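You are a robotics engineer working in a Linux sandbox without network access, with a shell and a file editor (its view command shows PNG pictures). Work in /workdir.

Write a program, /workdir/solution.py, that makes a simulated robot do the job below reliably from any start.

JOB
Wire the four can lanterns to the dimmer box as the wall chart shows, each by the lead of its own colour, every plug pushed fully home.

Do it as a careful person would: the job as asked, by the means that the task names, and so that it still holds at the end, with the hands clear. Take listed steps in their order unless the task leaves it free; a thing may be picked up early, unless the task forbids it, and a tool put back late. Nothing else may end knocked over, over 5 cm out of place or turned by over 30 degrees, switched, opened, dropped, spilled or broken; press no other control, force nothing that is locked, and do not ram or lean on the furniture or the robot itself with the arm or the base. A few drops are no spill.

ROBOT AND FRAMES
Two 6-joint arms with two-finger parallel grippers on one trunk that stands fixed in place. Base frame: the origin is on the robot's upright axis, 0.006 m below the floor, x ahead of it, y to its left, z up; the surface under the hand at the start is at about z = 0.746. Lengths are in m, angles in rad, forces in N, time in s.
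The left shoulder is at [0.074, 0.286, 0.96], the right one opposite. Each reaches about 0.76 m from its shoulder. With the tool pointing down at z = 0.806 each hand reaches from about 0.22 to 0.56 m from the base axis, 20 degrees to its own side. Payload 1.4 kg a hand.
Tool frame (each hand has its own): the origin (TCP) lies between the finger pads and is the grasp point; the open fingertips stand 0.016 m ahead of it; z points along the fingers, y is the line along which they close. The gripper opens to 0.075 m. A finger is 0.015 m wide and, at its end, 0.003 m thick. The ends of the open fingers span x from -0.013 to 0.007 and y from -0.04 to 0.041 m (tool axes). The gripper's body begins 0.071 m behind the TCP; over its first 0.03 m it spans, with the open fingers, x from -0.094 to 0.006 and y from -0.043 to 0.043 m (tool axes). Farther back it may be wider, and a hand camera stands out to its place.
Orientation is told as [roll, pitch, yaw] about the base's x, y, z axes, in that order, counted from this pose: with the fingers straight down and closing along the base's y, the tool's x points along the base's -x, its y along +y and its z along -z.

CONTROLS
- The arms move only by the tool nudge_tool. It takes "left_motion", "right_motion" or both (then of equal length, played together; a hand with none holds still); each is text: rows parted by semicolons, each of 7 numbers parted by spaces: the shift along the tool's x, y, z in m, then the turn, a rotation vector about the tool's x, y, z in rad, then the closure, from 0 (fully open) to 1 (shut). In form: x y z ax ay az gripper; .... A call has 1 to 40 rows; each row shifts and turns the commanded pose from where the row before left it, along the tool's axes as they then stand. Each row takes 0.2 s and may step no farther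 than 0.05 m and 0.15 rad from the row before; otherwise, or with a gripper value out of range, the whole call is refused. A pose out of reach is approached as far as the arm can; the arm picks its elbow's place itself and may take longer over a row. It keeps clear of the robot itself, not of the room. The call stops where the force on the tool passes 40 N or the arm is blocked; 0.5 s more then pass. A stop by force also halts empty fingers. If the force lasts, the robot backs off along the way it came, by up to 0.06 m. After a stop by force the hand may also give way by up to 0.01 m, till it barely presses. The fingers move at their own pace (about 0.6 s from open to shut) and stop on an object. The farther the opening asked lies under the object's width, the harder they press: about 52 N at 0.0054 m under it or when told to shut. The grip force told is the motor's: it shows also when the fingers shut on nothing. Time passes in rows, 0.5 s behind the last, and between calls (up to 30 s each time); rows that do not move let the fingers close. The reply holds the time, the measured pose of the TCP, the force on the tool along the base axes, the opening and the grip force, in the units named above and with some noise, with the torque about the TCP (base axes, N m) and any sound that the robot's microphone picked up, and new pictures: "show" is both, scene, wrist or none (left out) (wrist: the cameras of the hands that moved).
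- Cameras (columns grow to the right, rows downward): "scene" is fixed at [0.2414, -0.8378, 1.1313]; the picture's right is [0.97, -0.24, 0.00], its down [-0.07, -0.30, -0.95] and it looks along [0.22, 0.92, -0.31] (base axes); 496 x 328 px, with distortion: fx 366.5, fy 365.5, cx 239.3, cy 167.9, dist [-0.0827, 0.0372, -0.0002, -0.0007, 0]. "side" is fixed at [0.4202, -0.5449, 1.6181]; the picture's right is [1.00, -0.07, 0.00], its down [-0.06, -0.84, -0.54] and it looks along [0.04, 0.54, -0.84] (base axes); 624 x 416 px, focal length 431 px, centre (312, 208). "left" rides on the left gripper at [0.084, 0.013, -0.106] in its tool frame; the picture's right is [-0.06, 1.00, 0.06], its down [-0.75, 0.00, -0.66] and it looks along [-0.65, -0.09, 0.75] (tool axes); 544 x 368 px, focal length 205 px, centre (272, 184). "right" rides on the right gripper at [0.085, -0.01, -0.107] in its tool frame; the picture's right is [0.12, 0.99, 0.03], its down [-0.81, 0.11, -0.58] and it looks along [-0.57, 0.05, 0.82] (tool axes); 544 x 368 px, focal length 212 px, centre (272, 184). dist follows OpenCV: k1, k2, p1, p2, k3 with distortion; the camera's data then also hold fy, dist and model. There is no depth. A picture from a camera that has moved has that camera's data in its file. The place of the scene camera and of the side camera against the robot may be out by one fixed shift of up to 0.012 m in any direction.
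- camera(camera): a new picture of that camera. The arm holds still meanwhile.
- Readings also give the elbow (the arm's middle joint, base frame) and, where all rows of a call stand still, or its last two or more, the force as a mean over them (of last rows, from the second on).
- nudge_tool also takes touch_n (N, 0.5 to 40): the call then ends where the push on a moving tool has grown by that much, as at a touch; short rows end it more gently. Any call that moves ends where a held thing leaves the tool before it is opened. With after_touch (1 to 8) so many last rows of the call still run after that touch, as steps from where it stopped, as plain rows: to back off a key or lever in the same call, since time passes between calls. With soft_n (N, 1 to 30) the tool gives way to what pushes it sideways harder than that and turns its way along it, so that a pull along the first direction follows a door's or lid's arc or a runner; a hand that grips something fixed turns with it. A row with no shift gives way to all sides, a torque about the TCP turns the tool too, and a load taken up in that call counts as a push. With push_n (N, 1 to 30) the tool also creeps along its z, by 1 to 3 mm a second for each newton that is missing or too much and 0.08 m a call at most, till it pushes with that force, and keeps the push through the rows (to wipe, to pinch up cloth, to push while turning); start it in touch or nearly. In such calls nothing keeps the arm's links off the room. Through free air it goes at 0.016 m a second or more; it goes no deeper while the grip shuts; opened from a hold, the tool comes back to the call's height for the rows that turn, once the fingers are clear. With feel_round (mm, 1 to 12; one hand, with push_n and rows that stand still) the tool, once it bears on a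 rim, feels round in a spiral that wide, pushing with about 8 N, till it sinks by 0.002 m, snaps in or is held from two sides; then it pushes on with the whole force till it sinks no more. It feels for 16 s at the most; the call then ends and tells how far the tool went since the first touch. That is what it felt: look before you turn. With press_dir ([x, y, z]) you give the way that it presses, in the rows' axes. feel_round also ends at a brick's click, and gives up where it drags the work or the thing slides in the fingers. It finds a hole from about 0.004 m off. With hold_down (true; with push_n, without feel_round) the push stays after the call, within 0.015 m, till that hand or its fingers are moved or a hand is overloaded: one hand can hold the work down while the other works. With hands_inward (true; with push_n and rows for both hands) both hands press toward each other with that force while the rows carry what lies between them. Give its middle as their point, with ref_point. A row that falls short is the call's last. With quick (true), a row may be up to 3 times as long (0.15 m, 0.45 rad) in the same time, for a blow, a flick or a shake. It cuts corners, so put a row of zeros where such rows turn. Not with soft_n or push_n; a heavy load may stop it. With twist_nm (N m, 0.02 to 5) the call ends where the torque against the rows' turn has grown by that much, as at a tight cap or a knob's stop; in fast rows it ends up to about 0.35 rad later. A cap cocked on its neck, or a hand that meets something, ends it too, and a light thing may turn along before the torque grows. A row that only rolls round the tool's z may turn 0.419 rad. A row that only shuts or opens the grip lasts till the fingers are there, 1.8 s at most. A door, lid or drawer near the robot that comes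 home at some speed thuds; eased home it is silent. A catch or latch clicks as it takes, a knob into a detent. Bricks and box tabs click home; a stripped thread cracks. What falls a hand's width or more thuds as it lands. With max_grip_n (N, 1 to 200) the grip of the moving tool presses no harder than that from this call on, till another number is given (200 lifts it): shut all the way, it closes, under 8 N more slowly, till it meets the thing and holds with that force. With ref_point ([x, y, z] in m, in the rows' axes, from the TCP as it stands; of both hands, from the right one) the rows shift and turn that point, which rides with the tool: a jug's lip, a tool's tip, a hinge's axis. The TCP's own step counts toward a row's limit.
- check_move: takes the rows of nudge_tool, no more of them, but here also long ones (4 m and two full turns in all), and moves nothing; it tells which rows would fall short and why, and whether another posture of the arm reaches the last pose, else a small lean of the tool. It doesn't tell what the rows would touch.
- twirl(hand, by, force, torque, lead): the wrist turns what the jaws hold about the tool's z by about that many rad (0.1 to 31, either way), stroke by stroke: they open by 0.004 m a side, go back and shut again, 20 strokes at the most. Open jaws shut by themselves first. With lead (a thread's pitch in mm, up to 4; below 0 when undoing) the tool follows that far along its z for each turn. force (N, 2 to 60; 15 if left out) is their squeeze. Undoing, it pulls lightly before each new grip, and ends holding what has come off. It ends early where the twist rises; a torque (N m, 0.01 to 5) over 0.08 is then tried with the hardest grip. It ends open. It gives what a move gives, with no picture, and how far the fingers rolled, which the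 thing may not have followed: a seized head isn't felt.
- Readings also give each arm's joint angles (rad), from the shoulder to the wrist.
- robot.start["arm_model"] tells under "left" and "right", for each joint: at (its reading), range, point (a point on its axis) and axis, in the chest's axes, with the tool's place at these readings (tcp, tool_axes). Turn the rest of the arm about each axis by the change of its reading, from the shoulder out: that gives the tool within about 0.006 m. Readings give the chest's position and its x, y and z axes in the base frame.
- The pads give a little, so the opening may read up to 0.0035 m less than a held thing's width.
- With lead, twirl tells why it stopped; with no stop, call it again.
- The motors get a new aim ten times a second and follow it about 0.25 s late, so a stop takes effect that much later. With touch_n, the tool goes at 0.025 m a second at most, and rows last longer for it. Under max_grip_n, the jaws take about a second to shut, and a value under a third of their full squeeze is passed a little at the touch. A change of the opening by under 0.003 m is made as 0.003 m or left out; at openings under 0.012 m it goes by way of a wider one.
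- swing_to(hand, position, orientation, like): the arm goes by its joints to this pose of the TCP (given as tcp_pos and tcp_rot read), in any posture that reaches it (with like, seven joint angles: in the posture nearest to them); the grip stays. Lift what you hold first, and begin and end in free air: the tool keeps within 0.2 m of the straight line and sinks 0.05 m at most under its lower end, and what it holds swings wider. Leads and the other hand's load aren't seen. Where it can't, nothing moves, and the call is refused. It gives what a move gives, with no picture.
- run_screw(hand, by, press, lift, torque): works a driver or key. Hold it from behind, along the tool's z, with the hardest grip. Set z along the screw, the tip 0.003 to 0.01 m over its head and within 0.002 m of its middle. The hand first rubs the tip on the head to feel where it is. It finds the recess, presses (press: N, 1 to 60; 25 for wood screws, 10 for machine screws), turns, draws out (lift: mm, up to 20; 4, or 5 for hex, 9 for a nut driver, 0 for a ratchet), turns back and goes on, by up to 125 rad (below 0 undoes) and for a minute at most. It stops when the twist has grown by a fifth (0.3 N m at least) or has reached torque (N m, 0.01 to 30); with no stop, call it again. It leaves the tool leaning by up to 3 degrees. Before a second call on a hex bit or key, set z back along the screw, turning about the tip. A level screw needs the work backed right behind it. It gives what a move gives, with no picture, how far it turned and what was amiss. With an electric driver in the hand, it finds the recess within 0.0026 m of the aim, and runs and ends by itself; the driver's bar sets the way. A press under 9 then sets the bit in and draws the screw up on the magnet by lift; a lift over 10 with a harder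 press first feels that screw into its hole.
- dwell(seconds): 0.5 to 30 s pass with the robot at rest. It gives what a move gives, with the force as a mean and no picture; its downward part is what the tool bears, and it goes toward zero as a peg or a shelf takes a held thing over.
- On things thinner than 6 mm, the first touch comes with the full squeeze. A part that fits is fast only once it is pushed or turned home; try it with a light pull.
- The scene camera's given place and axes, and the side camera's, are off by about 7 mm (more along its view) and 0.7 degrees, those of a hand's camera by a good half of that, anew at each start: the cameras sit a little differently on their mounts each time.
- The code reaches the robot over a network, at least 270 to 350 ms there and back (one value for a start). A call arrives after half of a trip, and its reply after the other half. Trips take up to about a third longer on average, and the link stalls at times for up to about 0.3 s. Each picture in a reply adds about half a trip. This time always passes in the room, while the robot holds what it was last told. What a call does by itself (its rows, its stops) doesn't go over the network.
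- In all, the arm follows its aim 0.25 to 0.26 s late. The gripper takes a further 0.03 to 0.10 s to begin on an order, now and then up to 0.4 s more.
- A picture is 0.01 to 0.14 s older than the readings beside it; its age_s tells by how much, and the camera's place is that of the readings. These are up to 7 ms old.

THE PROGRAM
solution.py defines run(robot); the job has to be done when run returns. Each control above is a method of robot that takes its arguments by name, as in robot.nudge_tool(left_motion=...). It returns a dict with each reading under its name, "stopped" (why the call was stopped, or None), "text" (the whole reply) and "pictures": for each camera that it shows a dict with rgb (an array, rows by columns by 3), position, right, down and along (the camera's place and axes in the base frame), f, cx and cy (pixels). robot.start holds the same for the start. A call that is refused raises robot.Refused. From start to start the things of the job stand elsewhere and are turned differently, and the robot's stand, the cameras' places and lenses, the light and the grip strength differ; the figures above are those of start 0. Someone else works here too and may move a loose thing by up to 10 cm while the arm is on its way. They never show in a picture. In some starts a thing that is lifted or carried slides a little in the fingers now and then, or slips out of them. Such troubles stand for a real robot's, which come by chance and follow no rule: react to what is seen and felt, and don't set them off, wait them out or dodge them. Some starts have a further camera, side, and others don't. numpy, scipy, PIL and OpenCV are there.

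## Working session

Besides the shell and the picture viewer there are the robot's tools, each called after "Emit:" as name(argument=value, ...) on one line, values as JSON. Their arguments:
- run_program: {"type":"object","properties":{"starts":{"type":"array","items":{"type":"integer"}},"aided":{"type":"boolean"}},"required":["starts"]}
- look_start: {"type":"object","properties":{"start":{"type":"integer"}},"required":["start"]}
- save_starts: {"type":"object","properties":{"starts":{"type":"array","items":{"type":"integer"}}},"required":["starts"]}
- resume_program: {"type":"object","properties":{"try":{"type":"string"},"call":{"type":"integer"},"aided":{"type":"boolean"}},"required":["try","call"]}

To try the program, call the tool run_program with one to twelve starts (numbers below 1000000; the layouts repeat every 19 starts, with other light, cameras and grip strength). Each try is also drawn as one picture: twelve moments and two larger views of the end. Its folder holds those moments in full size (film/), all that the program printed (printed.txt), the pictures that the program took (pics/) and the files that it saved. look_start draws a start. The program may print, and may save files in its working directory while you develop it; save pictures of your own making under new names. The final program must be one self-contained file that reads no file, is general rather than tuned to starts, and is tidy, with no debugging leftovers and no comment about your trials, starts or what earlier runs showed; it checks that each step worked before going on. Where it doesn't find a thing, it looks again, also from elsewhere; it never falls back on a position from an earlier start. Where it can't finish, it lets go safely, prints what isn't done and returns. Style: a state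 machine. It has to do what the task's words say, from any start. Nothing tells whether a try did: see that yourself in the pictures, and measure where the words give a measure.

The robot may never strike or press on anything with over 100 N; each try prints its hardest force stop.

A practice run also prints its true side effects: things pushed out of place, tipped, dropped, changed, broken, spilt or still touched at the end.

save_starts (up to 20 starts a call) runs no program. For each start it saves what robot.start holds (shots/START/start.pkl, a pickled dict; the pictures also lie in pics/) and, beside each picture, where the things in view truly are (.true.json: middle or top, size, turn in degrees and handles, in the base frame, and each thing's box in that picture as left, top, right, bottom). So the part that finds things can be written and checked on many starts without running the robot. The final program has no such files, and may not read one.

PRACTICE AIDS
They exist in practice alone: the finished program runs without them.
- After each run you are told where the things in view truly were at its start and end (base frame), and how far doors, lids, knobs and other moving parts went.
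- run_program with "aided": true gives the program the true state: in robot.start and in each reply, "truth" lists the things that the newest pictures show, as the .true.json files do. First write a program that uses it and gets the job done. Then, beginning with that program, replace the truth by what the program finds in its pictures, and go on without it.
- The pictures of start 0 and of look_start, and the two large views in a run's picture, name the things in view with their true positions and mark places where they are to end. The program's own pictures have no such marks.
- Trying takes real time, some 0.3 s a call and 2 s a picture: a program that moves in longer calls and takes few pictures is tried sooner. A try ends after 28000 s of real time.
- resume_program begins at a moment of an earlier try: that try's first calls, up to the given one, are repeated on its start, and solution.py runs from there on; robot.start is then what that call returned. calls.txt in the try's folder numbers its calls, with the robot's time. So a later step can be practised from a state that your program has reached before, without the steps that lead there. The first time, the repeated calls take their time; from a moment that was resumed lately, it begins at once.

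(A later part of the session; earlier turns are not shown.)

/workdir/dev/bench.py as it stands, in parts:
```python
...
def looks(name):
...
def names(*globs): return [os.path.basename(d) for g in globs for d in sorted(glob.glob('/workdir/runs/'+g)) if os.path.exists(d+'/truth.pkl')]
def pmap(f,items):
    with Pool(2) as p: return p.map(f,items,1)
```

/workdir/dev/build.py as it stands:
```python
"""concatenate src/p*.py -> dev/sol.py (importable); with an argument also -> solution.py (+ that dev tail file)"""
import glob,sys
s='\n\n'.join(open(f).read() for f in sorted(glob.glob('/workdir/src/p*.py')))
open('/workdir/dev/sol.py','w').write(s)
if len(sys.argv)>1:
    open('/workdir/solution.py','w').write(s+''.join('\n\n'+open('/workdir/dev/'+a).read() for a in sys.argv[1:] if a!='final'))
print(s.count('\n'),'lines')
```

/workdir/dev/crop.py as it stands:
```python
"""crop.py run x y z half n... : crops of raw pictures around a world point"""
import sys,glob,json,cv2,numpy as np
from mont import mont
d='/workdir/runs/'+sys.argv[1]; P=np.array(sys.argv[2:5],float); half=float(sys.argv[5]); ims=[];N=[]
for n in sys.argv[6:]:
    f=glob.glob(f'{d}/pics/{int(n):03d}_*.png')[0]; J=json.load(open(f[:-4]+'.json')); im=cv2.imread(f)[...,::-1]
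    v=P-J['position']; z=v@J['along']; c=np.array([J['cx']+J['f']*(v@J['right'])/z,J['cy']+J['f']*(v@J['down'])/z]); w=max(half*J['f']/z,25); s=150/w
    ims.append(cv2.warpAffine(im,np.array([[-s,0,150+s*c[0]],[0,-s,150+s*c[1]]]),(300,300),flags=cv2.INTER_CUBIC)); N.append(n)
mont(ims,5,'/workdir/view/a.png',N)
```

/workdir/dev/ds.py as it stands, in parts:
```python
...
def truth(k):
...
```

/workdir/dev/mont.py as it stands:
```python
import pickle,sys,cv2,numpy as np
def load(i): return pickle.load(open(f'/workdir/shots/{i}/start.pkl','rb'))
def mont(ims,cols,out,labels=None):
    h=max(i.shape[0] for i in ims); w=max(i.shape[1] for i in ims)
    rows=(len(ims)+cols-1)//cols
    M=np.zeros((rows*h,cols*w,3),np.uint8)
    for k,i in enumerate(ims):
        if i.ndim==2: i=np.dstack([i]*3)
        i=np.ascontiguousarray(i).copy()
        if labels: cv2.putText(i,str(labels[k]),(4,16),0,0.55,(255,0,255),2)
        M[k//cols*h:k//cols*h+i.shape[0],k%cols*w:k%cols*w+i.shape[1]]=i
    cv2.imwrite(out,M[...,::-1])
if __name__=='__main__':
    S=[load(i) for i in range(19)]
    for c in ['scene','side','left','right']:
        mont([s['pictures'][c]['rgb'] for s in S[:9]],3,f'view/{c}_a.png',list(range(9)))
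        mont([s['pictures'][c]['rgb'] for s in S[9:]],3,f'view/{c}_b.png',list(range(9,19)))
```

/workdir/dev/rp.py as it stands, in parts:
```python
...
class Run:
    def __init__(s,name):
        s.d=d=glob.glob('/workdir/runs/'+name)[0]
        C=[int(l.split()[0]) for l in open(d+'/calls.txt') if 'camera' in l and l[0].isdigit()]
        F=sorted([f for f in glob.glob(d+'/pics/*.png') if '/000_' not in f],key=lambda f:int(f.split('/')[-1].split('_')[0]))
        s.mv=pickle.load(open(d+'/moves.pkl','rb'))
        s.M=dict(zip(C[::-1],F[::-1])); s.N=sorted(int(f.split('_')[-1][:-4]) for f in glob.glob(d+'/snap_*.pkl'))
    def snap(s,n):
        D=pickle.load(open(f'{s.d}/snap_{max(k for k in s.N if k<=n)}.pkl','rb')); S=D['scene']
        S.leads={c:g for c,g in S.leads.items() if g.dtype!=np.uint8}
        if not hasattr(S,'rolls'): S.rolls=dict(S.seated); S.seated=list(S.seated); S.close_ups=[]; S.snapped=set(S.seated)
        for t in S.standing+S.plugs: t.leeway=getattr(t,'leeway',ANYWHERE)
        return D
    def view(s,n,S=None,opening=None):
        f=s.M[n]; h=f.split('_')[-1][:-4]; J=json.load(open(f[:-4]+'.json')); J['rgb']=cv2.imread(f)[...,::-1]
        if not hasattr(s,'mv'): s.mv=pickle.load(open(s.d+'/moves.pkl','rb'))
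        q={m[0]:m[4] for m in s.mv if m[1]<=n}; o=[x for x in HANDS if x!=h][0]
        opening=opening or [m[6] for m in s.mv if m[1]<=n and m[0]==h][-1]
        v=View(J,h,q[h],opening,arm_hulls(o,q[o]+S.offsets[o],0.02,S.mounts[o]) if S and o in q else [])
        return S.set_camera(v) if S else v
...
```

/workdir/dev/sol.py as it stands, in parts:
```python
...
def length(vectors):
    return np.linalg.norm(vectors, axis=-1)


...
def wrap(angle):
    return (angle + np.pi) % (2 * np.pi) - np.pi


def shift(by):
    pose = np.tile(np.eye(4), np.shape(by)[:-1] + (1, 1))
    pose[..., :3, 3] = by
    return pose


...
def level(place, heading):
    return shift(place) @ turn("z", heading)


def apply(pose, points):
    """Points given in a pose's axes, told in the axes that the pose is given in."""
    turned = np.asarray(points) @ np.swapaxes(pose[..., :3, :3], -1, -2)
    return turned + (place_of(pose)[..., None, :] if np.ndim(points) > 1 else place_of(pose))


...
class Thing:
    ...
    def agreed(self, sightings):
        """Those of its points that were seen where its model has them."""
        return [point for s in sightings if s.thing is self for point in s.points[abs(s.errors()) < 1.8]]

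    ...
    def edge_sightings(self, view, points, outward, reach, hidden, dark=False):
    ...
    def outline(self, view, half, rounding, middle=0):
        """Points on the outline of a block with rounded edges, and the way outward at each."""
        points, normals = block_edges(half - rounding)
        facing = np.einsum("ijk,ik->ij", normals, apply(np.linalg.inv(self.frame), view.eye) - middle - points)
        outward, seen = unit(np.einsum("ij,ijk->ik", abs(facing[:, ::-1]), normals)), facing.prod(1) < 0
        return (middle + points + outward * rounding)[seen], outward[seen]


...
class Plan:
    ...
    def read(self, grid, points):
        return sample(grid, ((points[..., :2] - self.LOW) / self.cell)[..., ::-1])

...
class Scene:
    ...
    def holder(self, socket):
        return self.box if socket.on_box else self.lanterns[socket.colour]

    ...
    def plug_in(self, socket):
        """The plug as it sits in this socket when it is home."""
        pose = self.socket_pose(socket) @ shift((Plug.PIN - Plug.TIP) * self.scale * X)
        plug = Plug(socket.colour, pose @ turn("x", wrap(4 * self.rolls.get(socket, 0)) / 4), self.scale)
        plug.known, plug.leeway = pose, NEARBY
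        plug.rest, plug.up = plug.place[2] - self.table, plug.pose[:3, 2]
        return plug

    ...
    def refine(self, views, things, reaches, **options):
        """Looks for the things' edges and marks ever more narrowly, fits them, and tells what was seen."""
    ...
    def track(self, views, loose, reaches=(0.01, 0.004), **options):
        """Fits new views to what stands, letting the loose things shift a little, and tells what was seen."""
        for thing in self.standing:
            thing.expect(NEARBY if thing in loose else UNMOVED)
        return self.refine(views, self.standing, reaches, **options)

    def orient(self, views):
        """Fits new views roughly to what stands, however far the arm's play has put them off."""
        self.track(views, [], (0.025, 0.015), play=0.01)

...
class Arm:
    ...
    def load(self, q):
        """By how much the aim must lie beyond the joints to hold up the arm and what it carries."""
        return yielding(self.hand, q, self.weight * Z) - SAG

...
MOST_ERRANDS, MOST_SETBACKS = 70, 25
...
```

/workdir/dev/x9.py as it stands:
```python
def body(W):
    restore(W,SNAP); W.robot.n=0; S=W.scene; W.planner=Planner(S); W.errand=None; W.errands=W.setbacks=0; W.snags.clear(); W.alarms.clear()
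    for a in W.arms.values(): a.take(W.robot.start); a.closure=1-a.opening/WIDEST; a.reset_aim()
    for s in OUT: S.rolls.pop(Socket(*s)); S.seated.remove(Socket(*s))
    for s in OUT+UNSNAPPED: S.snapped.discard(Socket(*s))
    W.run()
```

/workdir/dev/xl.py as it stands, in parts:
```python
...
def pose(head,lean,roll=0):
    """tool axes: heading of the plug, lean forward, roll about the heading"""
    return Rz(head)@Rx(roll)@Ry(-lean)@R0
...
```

Emit:
resume_program(try="066_start1143", call=743, aided=true)

```text
start 1143: the program ran to its end; ended at 2275 s after 156 calls; force stops 0; side effects: none; picture: runs/068_start1143/film.png
truly, at the start (base frame, m): green lead middle [0.206, -0.007, 0.738]; green plug middle [0.319, 0.179, 0.742], turned -64.0 degrees; green plug middle [0.202, -0.216, 0.742], turned -108.0 degrees; red lead middle [0.326, -0.125, 0.738]; red plug middle [0.318, 0.08, 0.742], turned -58.0 degrees; red plug middle [0.226, -0.309, 0.742], turned -90.0 degrees; blue lead middle [0.357, -0.004, 0.738]; blue plug middle [0.344, 0.222, 0.742], turned -136.0 degrees; blue plug middle [0.335, -0.232, 0.742], turned 4.0 degrees; yellow lead middle [0.36, -0.12, 0.738]; yellow plug middle [0.381, 0.108, 0.742], turned 159.0 degrees; yellow plug middle [0.333, -0.347, 0.742], turned -16.0 degrees; green can lantern middle [0.455, -0.264, 0.816], turned -67.0 degrees; yellow can lantern middle [0.499, 0.02, 0.816], turned -92.0 degrees; blue can lantern middle [0.42, -0.467, 0.816], turned -151.0 degrees; red can lantern middle [0.491, 0.195, 0.816], turned -113.0 degrees
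truly, at the end (base frame, m): green lead middle [0.36, -0.202, 0.75]; green plug middle [0.486, -0.081, 0.772], turned -53.0 degrees; green plug middle [0.43, -0.318, 0.763], turned -70.0 degrees; red lead middle [0.399, 0.043, 0.759]; red plug middle [0.442, 0.214, 0.772], turned 68.0 degrees; red plug middle [0.489, -0.116, 0.772], turned 164.0 degrees; blue lead middle [0.391, -0.226, 0.754]; blue plug middle [0.491, -0.151, 0.773], turned 94.0 degrees; blue plug middle [0.399, -0.425, 0.772], turned -152.0 degrees; yellow lead middle [0.376, -0.114, 0.747]; yellow plug middle [0.446, 0.021, 0.772], turned -29.0 degrees; yellow plug middle [0.494, -0.186, 0.773], turned 103.0 degrees; blue can lantern middle [0.424, -0.472, 0.816], turned -152.0 degrees; green can lantern middle [0.485, -0.298, 0.816], turned -69.0 degrees; red can lantern middle [0.492, 0.194, 0.816], turned -112.0 degrees; dimmer box middle [0.549, -0.129, 0.773], turned -86.0 degrees
seated 8 errands 2 setbacks 0
```

```bash
cd /workdir/dev && cat ../runs/068_start1143/out.txt | cut -c1-160; python3 - <<'E'
import pickle
T=pickle.load(open('/workdir/runs/068_start1143/truth.pkl','rb')); last=None
for k in sorted(T):
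    o=[(t['centre'],t['yaw'],t['tilt']) for t in T[k] if t['name'] in('green plug','green can lantern') and t['centre'][1]<-.2]
    if len(o)==2 and o!=last: print(k,o); last=o
print([t for t in T[max(T)-3] if t['name']=='green plug'])
E
```

```text
[2] t1854 r1 survey
[32] t1916 r54 look
    gaps 6 gB 1.3 bB 1.2 yB 0.8 yL 1.0 bL 1.1 rL 1.5 rB 1.3 gL 7.3
    gaps 12 gB 0.7 bB 0.6 yB 0.5 yL 0.3 bL 1.1 rL 0.8 rB 0.7 gL 7.2
[60] t2006 r123 choose
 => 60 right green plug [ 403 -333] 24 -> gL cost 0.28 lean 0.86 hd -0 roll 0.0 open 0.022
[60] t2006 r123 regrip
    shut [65] [-0.7] w 0.0107
[65] t2019 r132 push_home
    twist [6. 7.] d [-0.1  0.7 -0.9] F [-5.8  2.1  6.3]
    tip [66] [-1.4 -0.6 -1.4] 
    twist [8.  7.5] d [ 0.6  0.4 -0.3] F [-9.1  3.3  6.7]
    tip [67] [-0.8 -0.2 -1.6] 
    twist [10.   8.5] d [ 1.8 -0.6 -0.3] F [-7.6  3.3  6.3]
    tip [68] [ 1.  -0.8 -1.9] 
    twist [12.   9.5] d [ 3.6  2.1 -0.8] F [-8.7  3.   4.8]
    tip [69] [ 4.6  1.4 -2.7] 
    twist [14. 12.] d [ 4.5  1.8 -0.7] F [-8.6  3.   7.9]
    tip [70] [ 9.1  3.1 -3.4] 
    twist [16. 16.] d [ 3.4 -0.2 -2.6] F [-11.    2.6   8.7]
    tip [71] [12.5  2.9 -6. ] 
    twist [18. 19.] d [ 1.1 -0.1 -5.2] F [-11.6   2.1  11.2]
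    tip [72] [ 13.6   2.9 -11.1] 
[72] t2054 r246 let_go
[75] t2060 r254 withdraw
[86] t2082 r266 look
    update 6 ['green [10.2  5.9] -2'] True
    gaps 6 gB 1.3 bB 1.1 yB 0.9 yL 0.9 bL 1.0 rL 1.6 rB 1.2 gL 0.4
    gaps 12 gB 0.7 bB 0.5 yB 0.6 yL 0.3 bL 1.0 rL 1.0 rB 0.7 gL 0.4
[114] t2162 r332 choose
 => 114 right green plug [ 419 -322] 23 -> gL cost 0.78 lean 0.86 hd -0 roll 0.0 open 0.022
[114] t2162 r332 regrip
    shut [119] [-0.3] w 0.0107
[119] t2174 r341 push_home
    twist [6. 7.] d [ 1.  -0.7 -0.8] F [-6.3  2.4  7.3]
    tip [120] [ 3.4 -0.1 -0.9] 
    twist [8.  7.5] d [ 0.5 -0.  -0.2] F [-8.6  2.6  8.2]
    tip [121] [ 4.  -0.1 -1.1] 
    twist [10.   8.5] d [ 1.   0.3 -0.1] F [-8.8  3.8  7.3]
    tip [122] [ 4.9  0.2 -1.2] 
    twist [12.   9.5] d [ 3.3 -0.  -0.3] F [-8.   2.2  6.2]
    tip [123] [ 8.2  0.2 -1.5] 
    twist [14. 12.] d [ 4.7  2.3 -0.9] F [-6.5  2.7  5.1]
    tip [124] [12.9  2.5 -2.4] 
    twist [16. 16.] d [ 0.4  1.  -1.2] F [-15.5   3.2  14.6]
    tip [125] [13.3  3.5 -3.6] 
    twist [18. 19.] d [ 0.7  0.1 -2.5] F [-16.4   3.2  16.4]
    tip [126] [14.   3.6 -6.1] 
[126] t2209 r440 let_go
[129] t2215 r446 withdraw
[140] t2237 r458 look
    update 6 ['green [7.4 4.5] -2'] True
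    gaps 6 gB 1.6 bB 1.1 yB 1.1 yL 1.1 bL 1.1 rL 1.4 rB 1.2 gL -4.5
[154] t2272 r486 choose
[154] t2272 r486 finish
All four lanterns are wired.
4 [([0.412, -0.333, 0.768], -67.0, 102), ([0.466, -0.309, 0.816], -66.0, 0)]
88 [([0.421, -0.323, 0.765], -76.0, 111), ([0.477, -0.303, 0.816], -68.0, 0)]
142 [([0.43, -0.318, 0.763], -70.0, 117), ([0.485, -0.298, 0.816], -69.0, 0)]Traceback (most recent call last):
  File "<stdin>", line 6, in <module>
KeyError: 149
```

```bash
cd /workdir && cat src/p1_geometry.py | sed -n 1,90p; grep -n "def \|^class " src/p2_vision.py; sed -n '/def find_colour_edges/,/def find_dark/p' src/p2_vision.py; cat dev/ed.py
```

```text
# ---------------------------------------------------------------- poses and kinematics

SIDE = {"left": 1, "right": -1}
JOINT_LOW = np.array([-2.583, -1.536, 0.035, -1.536, 0.035, -2.059])
JOINT_HIGH = np.array([3.019, 2.059, 3.054, 1.536, 3.107, 2.059])
FLANGE = np.array([[0, 0, 1, 0.1663], [0, 1, 0, 0], [-1, 0, 0, -0.044], [0, 0, 0, 1]])
FINGERS_DOWN = np.diag([-1.0, 1, -1, 1])


def length(vectors):
    return np.linalg.norm(vectors, axis=-1)


def unit(vectors):
    return vectors / (length(vectors)[..., None] + 1e-12)


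def wrap(angle):
    return (angle + np.pi) % (2 * np.pi) - np.pi


def shift(by):
    pose = np.tile(np.eye(4), np.shape(by)[:-1] + (1, 1))
    pose[..., :3, 3] = by
    return pose


def turn(axis, angle):
    i, j = {"x": (1, 2), "y": (2, 0), "z": (0, 1)}[axis]
    pose = np.tile(np.eye(4), np.shape(angle) + (1, 1))
    pose[..., i, i] = pose[..., j, j] = np.cos(angle)
    pose[..., j, i] = np.sin(angle)
    pose[..., i, j] = -pose[..., j, i]
    return pose


def spin(vector, about=(0, 0, 0)):
    """A turn by a rotation vector round a point."""
    pose = np.eye(4)
    pose[:3, :3] = Rotation.from_rotvec(vector).as_matrix()
    return shift(about) @ pose @ shift(np.negative(about))


def rotation_of(pose):
    return Rotation.from_matrix(pose[..., :3, :3]).as_rotvec()


def place_of(pose):
    return pose[..., :3, 3]


def heading_of(pose):
    return np.arctan2(pose[..., 1, 0], pose[..., 0, 0])


def lean_of(pose):
    """How far a tool's fingers are from pointing straight down."""
    return np.arccos(-pose[..., 2, 2])


def apart(pose, other, far, turned):
    """Whether two poses differ by more than this distance or this angle."""
    step = np.linalg.inv(pose) @ other
    return (length(place_of(step)) > far) | (length(rotation_of(step)) > turned)


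def level(place, heading):
    return shift(place) @ turn("z", heading)


def apply(pose, points):
    """Points given in a pose's axes, told in the axes that the pose is given in."""
    turned = np.asarray(points) @ np.swapaxes(pose[..., :3, :3], -1, -2)
    return turned + (place_of(pose)[..., None, :] if np.ndim(points) > 1 else place_of(pose))


def tool_pose(place, heading, lean, roll=0.0):
    """The tool with its fingers leaning forward from straight down, rolled about its heading."""
    return level(place, heading) @ turn("x", roll) @ turn("y", -lean) @ FINGERS_DOWN


def chain(hand, q):
    """The tool's pose, and a point on each joint's axis with the direction of that axis."""
    s = -SIDE[hand]
    joints = (((0.06, -0.3 * s, 0.96), "z", s, 0), ((0.02, 0, 0), "y", 1, 0),
              ((0, 0, 0.264), "y", 1, np.pi / 2), ((0.245, 0, 0.06), "y", 1, 0),
              ((0.074, 0, 0), "z", -s, np.pi / 2), ((0, 0, 0), "x", s, 0))
    pose, points, axes = np.eye(4), [], []
    for i, (link, axis, sign, zero) in enumerate(joints):
        pose = pose @ shift(link) @ turn(axis, sign * (q[..., i] - zero))
17:def digit_print(number, across, up, serifs=True):
28:def disc(radius, across, up):
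32:def sample(image, pixels):
39:def widen(mask, by):
45:class Mark:
54:class View:
57:    def __init__(self, picture, hand, joints, opening, other_arm):
81:    def eye(self):
84:    def tinge(self, colour):
87:    def traces(self):
97:    def depth(self, points):
100:    def project(self, points):
105:    def rays(self, pixels):
109:    def meet(self, pixels, height):
114:    def inside(self, pixels, border=4):
117:    def cover(self, hulls):
127:    def robot_mask(self):
132:    def blobs(self, mask, height, radius):
151:    def edge_normals(self, points, outward):
155:    def find_dark_edges(self, start, normal, reach):
165:    def find_colour_edges(self, colour, start, normal, reach):
179:    def find_mark(self, mark, frame, reach, hidden):
208:def true_mount(views):
227:def chart_votes(view, table):
    def find_colour_edges(self, colour, start, normal, reach):
        """Where a colour ends near each pixel, along its normal: which were found, and their pixels."""
        mask = cv2.morphologyEx(self.masks[colour].astype(np.uint8), cv2.MORPH_CLOSE, np.ones((3, 3)))
        steps = np.arange(-reach, reach + 0.1, 0.25)
        within = sample(mask, start[:, None] + normal[:, None] * steps[:, None]) > 0.5
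        away = np.where(within[:, :-1] & ~within[:, 1:], abs(steps[:-1]), np.inf)
        pixels = start + normal * steps[away.argmin(1), None]
        profile = sample(self.image, pixels[:, None] + normal[:, None] * np.linspace(-2.5, 2.5, 21)[:, None])
        inner, outer = profile[:, :3].mean(1), profile[:, -3:].mean(1)
        share = np.einsum("ijk,ik->ij", profile - outer[:, None], inner - outer)
        share = np.clip(share / (length(inner - outer)[:, None] ** 2 + 1), 0, 1)
        pixels += normal * (share.mean(1, keepdims=True) - 0.5) * 5.25
        return np.isfinite(away.min(1)), pixels

    def find_mark(self, mark, frame, reach, hidden):
        """The pixel of a mark's middle, looked for this far round where it should be, and how like it is."""
        middle = apply(frame, mark.middle)
        across, up = frame[:3, :3] @ mark.across, frame[:3, :3] @ mark.up
        if unit(self.eye - middle) @ np.cross(across, up) < 0.3 or not self.inside(self.project(middle), 8):
            return None, 0.0
        cell = 0.0005
        half, extra = int(mark.half / cell), int(reach / cell) + 1
        u, v = np.meshgrid(*[np.arange(-half - extra, half + extra + 1) * cell] * 2)
        pixels = self.project(middle + u[..., None] * across + v[..., None] * up)
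        inner = np.s_[extra:-extra, extra:-extra]
        blur = [0.8 / np.nanmean(length(np.diff(pixels, axis=axis))) for axis in (0, 1)]
        shade = ndimage.gaussian_filter(mark.shade(u[inner], v[inner]), blur).astype(np.float32)
        valid = (sample(~hidden, pixels) > 0.99).astype(np.float32)
        patch, flat = sample(self.grey, pixels) / 255 * valid, np.ones_like(shade)
        n, a, b, aa, bb, ab = (cv2.matchTemplate(image, kernel, cv2.TM_CCORR) for image, kernel in (
            (valid, flat), (patch, flat), (valid, shade), (patch ** 2, flat), (valid, shade ** 2), (patch, shade)))
        spread = (n * bb - b * b).clip(0)
        likeness = (n * ab - a * b) / np.sqrt((n * aa - a * a + (0.012 * n) ** 2).clip(0) * spread + 1)
        likeness *= spread > 0.3 * shade.var() * shade.size ** 2
        row, column = np.unravel_index(likeness.argmax(), likeness.shape)
        if min(row, column) == 0 or max(row, column) == 2 * extra:
            return None, 0.0
        fine = [(a - c) / (2 * (a - 2 * b + c) - 1e-9)
                for a, b, c in (likeness[row, column - 1:column + 2], likeness[row - 1:row + 2, column])]
        offset = (np.add((column, row), fine) - extra) * cell
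        return self.project(middle + offset[0] * across + offset[1] * up), float(likeness[row, column])


def true_mount(views):
    """The camera's pose on its hand, set right by where it sees the tips of the open fingers."""
    view = views[0]
    grey = np.max([np.where(other.coloured, 255, other.grey) for other in views], 0)
    tips = np.array([(0.004, side * (view.opening / 2 + 0.0015), 0.0137) for side in (-1, 1)])
    window = np.moveaxis(np.mgrid[-24:24:0.25, -24:24:0.25], 0, -1)
    seen = []
    for tip in tips:
        guess, root = view.project(apply(view.tool, [tip, tip * (1, 1.1, -1)]))
        patch, onward = sample(grey, guess + window), window @ unit(guess - root)
        labels, _ = ndimage.label(patch < (np.percentile(patch, 3) + np.median(patch)) / 2)
        finger = labels == np.bincount(labels[labels > 0], minlength=1).argmax()
        seen.append(guess + window[finger & (onward > onward[finger].max() - 0.02 * view.focal)].mean(0))
    rays = unit(view.rays(seen) @ view.tool[:3, :3])
    across = np.eye(3) - rays[:, :, None] * rays[:, None]
    error = np.linalg.solve(across.sum(0), np.einsum("ijk,ik->j", across, tips)) - place_of(view.mount)
    return shift(error if length(error) < 0.015 else 0 * error) @ view.mount


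def chart_votes(view, table):
    """For each colour's lead on the wall chart, how like each digit the large figure in its row is."""
    up, across = np.mgrid[table + 0.55:table + 0.05:-0.001, 0.5:-0.5:-0.001]
    pixels = view.project(np.stack([np.full(up.shape, 0.76), across, up], -1))
    grey = sample(view.grey, pixels)
    clear = sample(~view.robot_mask(), pixels) > 0.99
    ink = (grey < 0.62 * ndimage.grey_closing(grey, 21)) & (sample(view.coloured, pixels) < 0.5)
    _, labels, boxes, _ = cv2.connectedComponentsWithStats((ink | ~clear).astype(np.uint8))
    middles, heights = boxes[:, :2] + (boxes[:, 2:4] - 1) / 2, boxes[:, 3]
    u, v = np.meshgrid(np.linspace(-0.4, 0.4, 17), np.linspace(-0.5, 0.5, 21))
    prints = [ndimage.gaussian_filter(np.float32(1 - digit_print(number, u * 1.2, -v, serifs=False)), 1)
              for number in STROKES]
    votes = np.zeros((len(COLOURS), len(STROKES)))
    for row, colour in zip(votes, COLOURS):
        icons = widen(sample(view.masks[colour], pixels) > 0.3, 6).astype(np.uint8)
        _, parts, sizes, _ = cv2.connectedComponentsWithStats(icons)
        for part in np.flatnonzero((sizes[:, 2] > 2.2 * sizes[:, 3]) & (abs(sizes[:, 2] - 100) < 45)):
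            left, span = sizes[part, 0], sizes[part, 2]
            aside = middles[:, 1] - np.polyval(np.polyfit(*np.nonzero(parts == part)[::-1], 1), middles[:, 0])
            for label in np.flatnonzero((abs(aside) < 0.45 * heights) & (abs(heights / span - 0.55) < 0.17)
                                        & (abs((middles[:, 0] - left) / span - 2.3) < 0.7)):
                figure = sample(labels == label, middles[label] + np.dstack([u, v]) * heights[label])
                figure = ndimage.gaussian_filter(figure, 1)
                row += [max(0, cv2.matchTemplate(figure, one, cv2.TM_CCOEFF_NORMED)[0, 0] - 0.5) for one in prints]
    return votes
"""ed(file, old, new): exact single replacement in a source part"""
import glob
def ed(f,old,new,n=1):
    p=glob.glob('/workdir/src/'+f+'*')[0] if f[0]=='p' else '/workdir/dev/'+f
    s=open(p).read(); assert s.count(old)>=1 and (n==0 or s.count(old)==n),(f,s.count(old),old[:60]); open(p,'w').write(s.replace(old,new))
def between(f,a,b,new):
    """replace from the start of a up to (not including) b; b=None: to the end"""
    p=glob.glob('/workdir/src/'+f+'*')[0] if f[0]=='p' else '/workdir/dev/'+f
    s=open(p).read(); assert s.count(a)==1,(f,s.count(a),a); i=s.index(a); j=s.index(b,i+1) if b else len(s); open(p,'w').write(s[:i]+new+s[j:])
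```

```bash
cd /workdir/dev && cat > t_stub.py <<'E'
"""loose fit of seated plugs against truth"""
from bench import *
import sys
class Stub(Plug):
    GIVE=(0.0008,0.3)
    def sightings(self, view, reach, hidden):
        return self.edge_sightings(view, *self.outline(view, self.HALF, self.ROUNDING, -0.02 * X), reach, hidden)
def one(name):
    R,L=looks(name); T=pickle.load(open(R.d+'/truth.pkl','rb')); out=[]
    for n,m,ks,_,_ in L:
        S=R.snap(m)['scene']
        if not S.seated or not (m==L[-1][1] or set(S.seated)-S.snapped or name[:3]=='068'): continue
        P={}; pl={}
        for k in ks:
            for t in T[k] or []:
                if 'plug' in t['name']: pl[t['name'],*np.round(np.array(t['centre'][:2])/.02)]=t
                P[t['name']]=t
        s=np.mean([t['size'][2] for q,t in P.items() if 'lantern' in q])/.167
        V=[R.view(k,S) for k in ks]; S.orient(V); S.track(V,[])
        plugs={so:S.plug_in(so) for so in S.seated}
        sg=S.refine(V,[*S.standing,*plugs.values()],(.007,.003))
        A={so:(-apply(np.linalg.inv(S.plug_in(so).pose),p.place)[0]*1000,len(p.agreed(sg)),sum(len(x.points)+x.missed for x in sg if x.thing is p)) for so,p in plugs.items()}
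        stubs={}
        for so in S.seated:
            p=S.plug_in(so); g=0 if so in S.snapped else .005
            st=Stub(so.colour,p.pose@shift((.02*S.scale-g)*X),S.scale); st.known=p.known@shift((.02*S.scale-g)*X); st.leeway=(.003,.15); st.rest,st.up=p.rest,p.up; stubs[so]=st
        sg=S.refine(V,[*S.standing,*stubs.values()],(.012,.007,.003))
        for so,st in stubs.items():
            try: h=P['dimmer box' if so.on_box else so.colour+' can lantern']
            except KeyError: continue
            hd=np.radians(h['yaw']); hd+=round(wrap(S.holder(so).heading-hd)/(np.pi/2))*np.pi/2
            c=[t for t in pl.values() if t['name'].startswith(so.colour)]
            if not c: continue
            t=min(c,key=lambda t:length(t['centre']-S.plug_in(so).place)); l=apply(np.linalg.inv(level(h['centre'],hd)),t['centre'])
            g=(-l[0]-s*((.048 if so.on_box else .041)+.0138)+.02*(1-np.sin(np.radians(t['tilt']))))*1000
            e=(.02*S.scale-apply(np.linalg.inv(S.plug_in(so).known),st.place)[0])*1000
            out.append((name[:3]+'_'+name[9:],m,so.colour[0]+'LB'[so.on_box],so in S.snapped,len(V),g,t['tilt']-90,*A[so],e,np.degrees(np.arcsin(st.pose[2,0])),np.degrees(wrap(st.heading-S.holder(so).heading)),len(st.agreed(sg)),sum(len(x.points)+x.missed for x in sg if x.thing is st)))
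    return out
O=sum(pmap(one,names(*sys.argv[1:])),[]); pickle.dump(O,open('stub.pkl','wb'))
for o in O:
    if not o[3] or abs(o[6])>6 or abs(o[11])>11 or o[10]>4 or o[8]<.6*o[9] or abs(o[12])>10: print('%s %d %s %d v%d true %.1f %d | tight %.1f %d/%d | loose %.1f %.0f %.0f %d/%d'%o)
a=np.array([o[5:] for o in O if o[3] and abs(o[6])<7],float); print(len(a),'gap err tight',(a[:,2]-a[:,0]).std().round(2),'loose',(a[:,5]-a[:,0]).std().round(2),'pitch err',(a[:,6]-a[:,1]).mean().round(1),(a[:,6]-a[:,1]).std().round(1))
E
python3 - <<'E'
import re
s=open('rp.py').read()
if 'OFF' not in s:
    s=s.replace("        s.mv=pickle.load(open(d+'/moves.pkl','rb'))\n        s.M","        s.mv=pickle.load(open(d+'/moves.pkl','rb'))\n        if os.path.exists(d+'/truth.pkl'): C=sorted(pickle.load(open(d+'/truth.pkl','rb'))) # OFF\n        s.M")
    open('rp.py','w').write(s)
E
time python3 t_stub.py '052*' '055*' '061*' '067*' '068*'
```

```text
052_577 866 rL 0 v12 true 5.8 6 | tight 6.0 156/192 | loose 7.4 9 16 155/177
052_577 894 rL 0 v12 true 5.8 6 | tight 6.1 157/192 | loose 7.4 9 17 155/177
052_577 922 rL 0 v12 true 5.8 6 | tight 5.5 165/192 | loose 7.2 9 17 153/175
052_582 141 gB 0 v12 true 0.7 2 | tight 1.8 201/219 | loose 2.0 4 -1 106/120
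052_582 1007 gL 1 v12 true 10.1 -24 | tight 4.3 25/46 | loose 5.1 -26 -7 23/46
055_762 412 yL 0 v12 true 5.3 2 | tight 5.1 177/204 | loose 5.8 5 -3 156/184
055_765 942 gL 1 v6 true -0.0 1 | tight 0.9 30/32 | loose -1.8 8 12 29/30
061_951 740 rB 1 v6 true -0.6 0 | tight 0.4 53/73 | loose 4.2 4 -4 35/53
061_955 266 yL 0 v12 true 5.2 2 | tight 4.8 191/216 | loose 5.6 3 -7 163/184
061_955 365 yB 0 v12 true 2.6 3 | tight 2.4 186/206 | loose 3.1 4 1 120/142
061_955 468 gB 0 v12 true 6.0 6 | tight 5.3 218/242 | loose 6.2 7 2 188/213
061_955 517 gB 0 v12 true 6.6 5 | tight 6.0 208/224 | loose 6.4 4 3 168/182
061_955 567 gB 0 v12 true 1.5 3 | tight 1.5 215/226 | loose 2.2 3 2 153/165
061_955 666 rB 0 v12 true 3.4 2 | tight 3.2 217/233 | loose 3.9 1 0 164/181
061_955 773 bL 0 v12 true 5.2 2 | tight 5.3 127/141 | loose 5.8 5 3 98/113
061_955 824 bL 0 v12 true 3.0 4 | tight 2.4 114/134 | loose 3.3 6 3 83/98
061_955 952 bB 0 v12 true 7.3 0 | tight 7.6 214/230 | loose 7.9 -0 2 205/220
061_955 1051 gL 0 v12 true 6.8 1 | tight 6.4 177/209 | loose 6.5 4 -3 181/214
061_955 1102 gL 0 v12 true 1.7 4 | tight 1.8 178/221 | loose 2.6 8 2 164/206
061_955 1142 gL 0 v12 true 1.7 3 | tight 1.6 148/166 | loose 2.5 4 0 133/151
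061_955 1192 gL 0 v12 true 1.8 4 | tight 1.5 108/119 | loose 2.4 5 2 94/104
061_962 252 gL 0 v12 true 4.4 2 | tight 4.6 109/122 | loose 4.5 3 -2 49/60
061_968 407 gB 0 v12 true 1.6 -1 | tight 2.0 223/240 | loose 2.6 -1 4 169/189
067_1144 363 yB 0 v12 true 2.9 0 | tight 3.2 189/208 | loose 3.6 -2 -2 163/182
068_1143 60 gL 0 v12 true 6.7 12 | tight 7.0 58/72 | loose 7.2 10 1 44/49
068_1143 114 gL 0 v12 true 7.9 21 | tight 0.6 31/73 | loose 8.8 20 -8 59/69
068_1143 154 gL 0 v6 true 7.9 27 | tight -4.5 13/39 | loose 8.4 29 0 48/61
388 gap err tight 0.74 loose 0.81 pitch err -0.4 2.1
real	4m13.896s
user	7m49.951s
sys	0m0.737s
```

```bash
cd /workdir/dev && cat > t_sink.py <<'E'
import glob,re,sys,numpy as np,collections
D=collections.defaultdict(list); C=collections.Counter()
for g in sys.argv[1:]:
  for d in sorted(glob.glob('/workdir/runs/'+g)):
    t=open(d+'/out.txt').read()
    for m in re.finditer(r'(\w+)\n((?:    .*\n)*)\[(\d+)\] t\d+ r\d+ push_home\n((?:   .*\n)*)',t):
        o=[];sn=False
        for l in m[4].split('\n'):
            if 'snap' in l and not sn: sn='now'
            k=re.match(r'    twist \[(.*?)\] d \[(.*?)\]',l)
            if k and sn!=True:
                f=tuple(map(float,k[1].split())); v=list(map(float,k[2].split())); o.append((f,v)); D[f].append(v[2])
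                if sn: sn=True; C[f]+=1
        if o and (o[-1][0][0]>=14 or not sn): print(d[14:17],d[23:],m[3],m[1],' '.join(f'{f[0]:.0f}:{v[0]:.1f}/{v[2]:.1f}' for f,v in o),'SNAP'*bool(sn))
for f in sorted(D): print(f,len(D[f]),'snaps',C[f],np.percentile(D[f],[1,5,50,95]).round(1))
E
python3 t_sink.py '052*' '055*' '061*' '067*' | grep -v 'find_hole 6:[-0-9./]* $'
```

```text
052 571 410 find_hole 6:0.8/-0.8 8:1.0/0.1 10:0.9/-0.2 12:0.9/0.2 14:1.1/-0.4 16:1.5/-1.2 SNAP
052 572 300 find_hole 6:0.1/-0.4 8:0.7/0.1 10:0.9/0.2 12:1.7/-0.2 14:0.8/-0.9 SNAP
052 574 345 find_hole 6:0.1/-0.5 8:0.9/0.0 10:0.8/-0.0 12:1.4/0.2 14:1.6/-0.2 SNAP
052 577 833 find_hole 6:8.2/-1.4 8:14.1/-0.3 
052 578 284 find_hole 6:1.6/-0.7 8:0.9/-0.1 10:1.5/-0.1 12:2.7/-0.2 14:1.7/-0.2 SNAP
052 581 104 find_hole 6:0.4/-0.7 8:1.0/-0.1 10:1.0/0.0 12:1.2/-0.0 14:1.4/-0.7 SNAP
052 582 103 find_hole 6:1.4/-0.8 8:1.9/0.2 10:2.5/0.1 12:0.4/-0.1 14:-0.0/-0.5 16:-0.3/-1.3 18:-0.1/-1.5 
052 588 379 find_hole 6:0.7/-0.6 8:1.5/0.2 10:1.4/0.1 12:2.6/0.3 14:1.6/-0.3 SNAP
055 762 250 find_hole 6:0.0/-0.8 8:1.3/0.5 10:1.2/-0.0 12:0.8/-0.1 14:1.4/-0.3 16:1.4/-0.9 SNAP
055 762 365 find_hole 6:-0.1/-1.7 8:1.2/0.0 10:2.5/-0.4 12:3.8/-0.4 14:6.8/-1.1 
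055 762 417 regrip 6:-0.1/-1.1 8:-0.2/-0.4 10:0.6/-0.7 12:1.8/-0.9 14:4.8/-3.2 16:0.6/-1.1 18:5.2/-8.0 
055 763 597 find_hole 6:0.6/-0.5 8:1.1/0.3 10:1.3/0.2 12:1.5/-0.3 14:1.7/0.3 SNAP
055 767 438 find_hole 6:1.0/-1.1 8:1.0/-0.1 10:0.9/0.1 12:1.5/-0.1 14:1.0/-1.3 16:0.9/-1.0 SNAP
055 767 490 find_hole 6:0.7/-1.0 8:1.1/0.3 10:1.3/-0.0 12:1.5/0.1 14:1.1/-0.1 SNAP
055 768 357 find_hole 6:0.7/-1.1 8:1.0/0.5 10:1.1/-0.2 12:1.5/0.1 14:1.7/-0.2 SNAP
055 770 458 find_hole 6:0.7/-1.1 8:0.8/-0.1 10:1.4/0.5 12:0.9/-0.2 14:1.2/-0.2 SNAP
055 776 266 find_hole 6:0.2/-1.0 8:1.2/0.2 10:0.8/0.1 12:1.4/-0.1 14:1.3/-0.5 SNAP
061 955 222 find_hole 6:10.1/-0.5 8:9.7/-0.6 
061 955 320 find_hole 6:0.6/-0.4 8:1.2/0.2 10:1.6/0.1 12:0.3/-0.1 14:0.1/-0.2 16:-0.3/-0.9 18:0.1/-0.6 
061 955 422 find_hole 6:-0.0/-0.6 8:0.3/0.3 10:1.6/0.2 12:4.2/-0.0 14:5.6/0.1 16:0.3/-2.5 18:0.4/-0.6 
061 955 473 regrip 6:0.2/-1.4 8:1.0/-0.1 10:1.0/0.0 12:5.3/-1.7 14:8.1/-2.7 
061 955 522 regrip 6:1.5/0.0 8:1.8/0.1 10:1.6/0.1 12:5.4/-0.0 14:4.3/-0.1 
061 955 620 find_hole 6:1.7/-0.6 8:0.4/0.1 10:-0.0/-0.4 12:0.3/0.0 14:3.1/-0.1 16:0.6/-1.6 18:0.4/-1.1 
061 955 727 find_hole 6:1.5/-0.5 8:1.9/0.3 10:5.3/-0.1 12:13.2/0.3 
061 955 778 regrip 6:1.9/-0.4 8:2.0/0.2 10:5.8/-0.4 12:12.4/-0.2 
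061 955 906 find_hole 6:-0.0/-0.4 8:0.6/0.0 10:0.3/0.1 12:0.4/-0.1 14:0.1/-0.2 16:0.1/-1.2 18:0.2/-0.8 
061 955 1009 find_hole 6:4.9/-0.2 8:4.7/0.4 10:5.2/0.1 
061 955 1056 regrip 6:1.6/-0.1 8:1.0/0.2 10:1.8/0.3 12:3.6/-0.1 14:4.3/-0.0 16:-0.3/-1.2 18:-0.3/-0.8 
061 955 1147 regrip 6:0.3/-0.1 8:0.4/-0.1 10:0.5/0.0 12:4.3/0.2 14:5.4/-0.4 16:4.5/-0.7 
061 959 417 find_hole 6:0.9/-1.0 8:0.9/0.2 10:1.5/-0.1 12:1.6/0.1 14:1.4/-0.6 SNAP
061 962 208 find_hole 6:3.0/-0.6 8:5.7/0.3 10:7.8/0.4 
061 968 361 find_hole 6:0.9/-0.9 8:2.4/0.3 10:0.3/-0.2 12:3.5/-0.3 14:4.6/-0.2 16:4.4/-1.0 
067 1143 135 snap 6:0.3/-1.0 
067 1143 638 find_hole 6:0.2/0.0 8:0.8/-0.0 10:1.0/-0.2 12:-0.1/-0.1 14:1.1/-0.3 SNAP
067 1144 321 find_hole 6:1.3/-0.6 8:4.8/-0.7 10:2.7/-0.1 12:6.3/0.3 
(6.0, 7.0) 317 snaps 43 [-2.2 -1.5 -0.8 -0.3]
(8.0, 7.5) 272 snaps 93 [-0.6 -0.2  0.2  0.5]
(10.0, 8.5) 177 snaps 93 [-0.8 -0.4  0.   0.3]
(12.0, 9.5) 82 snaps 52 [-1.1 -0.4  0.   0.3]
(14.0, 12.0) 27 snaps 12 [-3.1 -2.3 -0.3  0.1]
(16.0, 16.0) 12 snaps 3 [-2.4 -2.  -1.2 -0.8]
(18.0, 19.0) 7 snaps 0 [-7.6 -6.  -0.8 -0.6]
```

```bash
cd /workdir/dev && python3 crop.py 066_start1144 0.44 -0.08 0.76 0.11 538 540 546 554 558 566 568 570 606 610 617 637 639 645 661
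```

```text
(no output)
```

View /workdir/view/a.png

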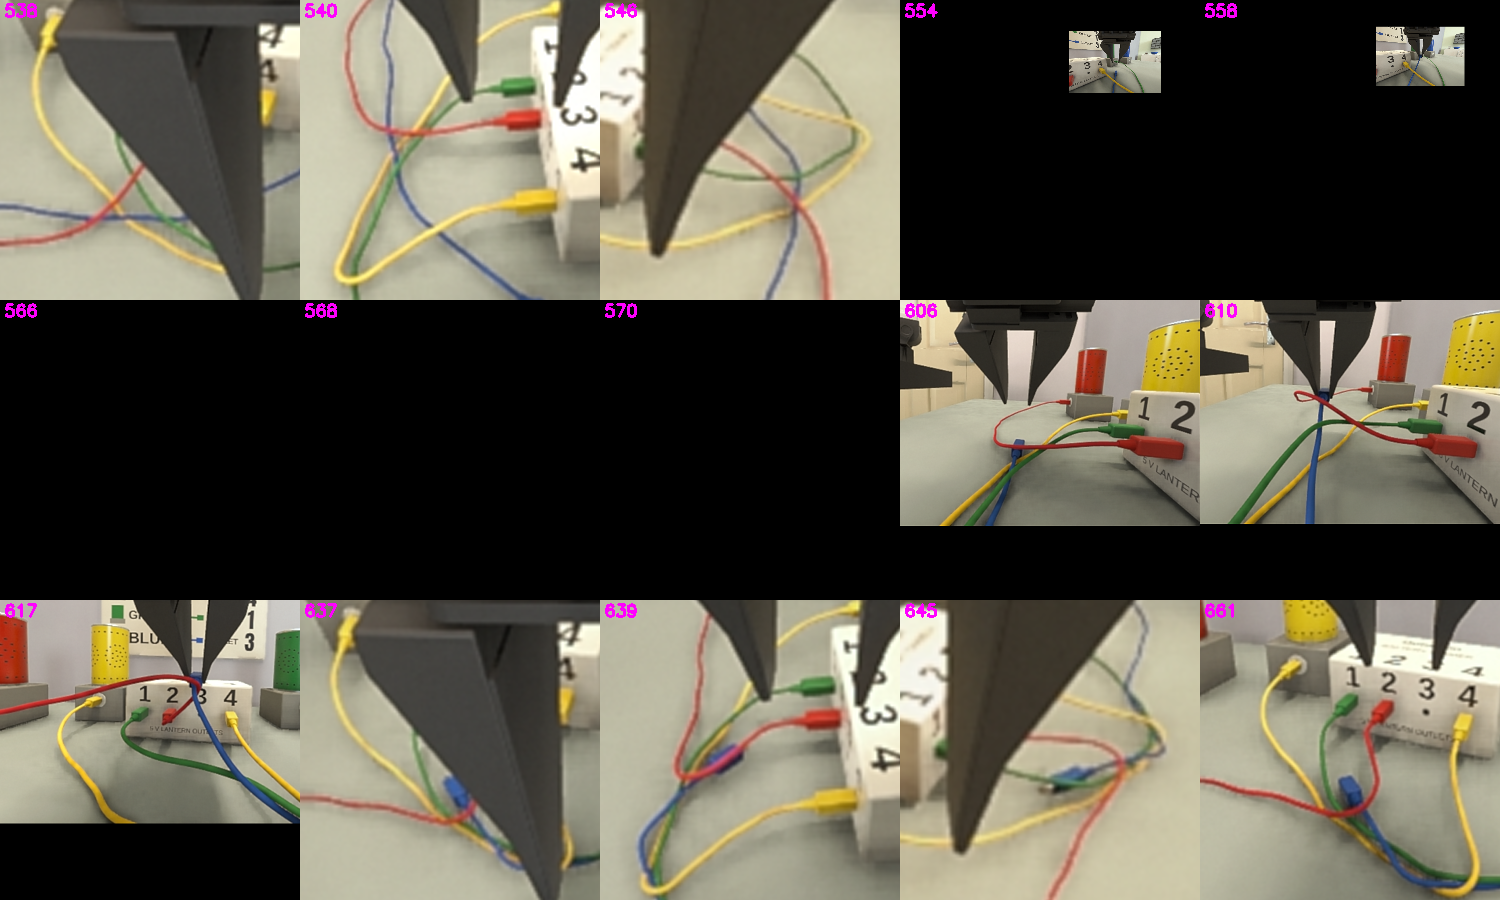

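```bash
cd /workdir/dev && cat > x9p.py <<'E'
SNAP='/workdir/runs/067_start1144/snap_744.pkl'; OUT=[('blue',True)]; UNSNAPPED=[]; MOST_ERRANDS=4
E
python3 build.py log.py x9.py x9p.py; python3 - <<'E'
import cv2,numpy as np
from mont import mont
I=[cv2.resize(cv2.imread(f'/workdir/runs/066_start1144/pics/{n}_right.png')[::-1,::-1,::-1][110:250,190:330],None,fx=3.3,fy=3.3,interpolation=cv2.INTER_CUBIC) for n in (606,610,617)]
mont(I,3,'/workdir/view/a.png')
E
cat t_next.py
```

```text
2311 lines
"""t_next.py run:n ... : what the current planner would do at a snapshot"""
from rp import *
from draw import draw,COL
import sys,time
from multiprocessing import Pool
def one(a):
    r,n,*b=a.split(':'); R=Run('0[5-9]*_start'+r); D=R.snap(int(n)); S=D['scene']; P=Planner(S); P.failures=D['planner']['failures']; P.used=D['planner']['used']; n=int(n)
    m=max(k for k in R.N if k<n); V=[R.view(k,S) for k in sorted(R.M) if m<k<=n]; S.track(V,[]); S.trace_leads(V)
    for c in b: P.balks[c]=2
    t=time.time(); e=P.next_errand(); t=time.time()-t
    if not e: return a+' none',draw(S)[40:]
    th=e.thing; g=S.plug_in(e.socket).pose if e.socket else e.goal
    return f'{a} {e.hand} {th} {np.round(th.place[:2]*1000)} -> {e.socket or np.round(place_of(g)[:2]*1000)} {np.degrees(heading_of(g)):.0f} cost {e.cost:.1f} {t:.0f}s',draw(S,extra=[(apply(g,th.footprint()),COL[th.colour]),(np.linspace(th.place,place_of(g),15),(0,0,0))])[40:]
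o=Pool(2).map(one,sys.argv[1:]); [print(x[0]) for x in o]; mont([cv2.resize(x[1],(381,258)) for x in o],4,'../view/a.png',sys.argv[1:])
```

View /workdir/view/a.png

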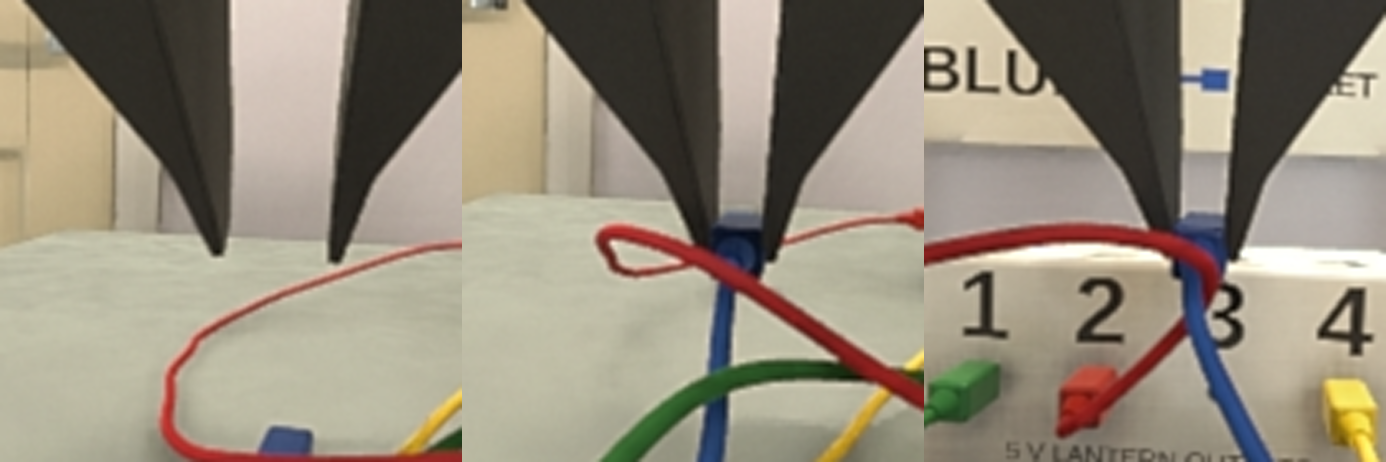

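Emit:
resume_program(try="066_start1144", call=633, aided=true)

```text
start 1144: the program ran to its end; ended at 1929 s after 118 calls; force stops 0; side effects: none; picture: runs/069_start1144/film.png
truly, at the start (base frame, m): green lead middle [0.356, -0.007, 0.745]; green plug middle [0.336, 0.206, 0.748], turned -68.0 degrees; green plug middle [0.397, -0.213, 0.748], turned -41.0 degrees; red lead middle [0.406, -0.07, 0.745]; red plug middle [0.493, 0.126, 0.748], turned -138.0 degrees; red plug middle [0.319, -0.274, 0.748], turned -87.0 degrees; blue lead middle [0.471, -0.007, 0.744]; blue plug middle [0.442, 0.221, 0.748], turned 169.0 degrees; blue plug middle [0.5, -0.234, 0.748], turned -84.0 degrees; yellow lead middle [0.486, -0.195, 0.744]; yellow plug middle [0.532, 0.029, 0.748], turned 73.0 degrees; yellow plug middle [0.442, -0.421, 0.748], turned 177.0 degrees; dimmer box middle [0.528, -0.107, 0.782], turned -100.0 degrees; blue can lantern middle [0.535, -0.443, 0.823], turned -101.0 degrees; green can lantern middle [0.602, -0.301, 0.823], turned -92.0 degrees; red can lantern middle [0.599, 0.177, 0.823], turned -96.0 degrees
truly, at the end (base frame, m): green lead middle [0.431, -0.178, 0.757]; green plug middle [0.518, -0.052, 0.779], turned 33.0 degrees; green plug middle [0.548, -0.3, 0.779], turned 170.0 degrees; red lead middle [0.448, 0.022, 0.761]; red plug middle [0.546, 0.183, 0.779], turned -60.0 degrees; red plug middle [0.511, -0.087, 0.779], turned 74.0 degrees; blue lead middle [0.4, -0.269, 0.751]; blue plug middle [0.438, -0.079, 0.751], turned -131.0 degrees; blue plug middle [0.486, -0.436, 0.779], turned 167.0 degrees; yellow lead middle [0.445, -0.074, 0.757]; yellow plug middle [0.588, 0.035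, 0.779], turned 83.0 degrees; yellow plug middle [0.497, -0.157, 0.779], turned 108.0 degrees; blue can lantern middle [0.54, -0.445, 0.823], turned -99.0 degrees; green can lantern middle [0.602, -0.302, 0.823], turned -92.0 degrees; red can lantern middle [0.6, 0.177, 0.823], turned -97.0 degrees
seated 7 errands 0 setbacks 0
```

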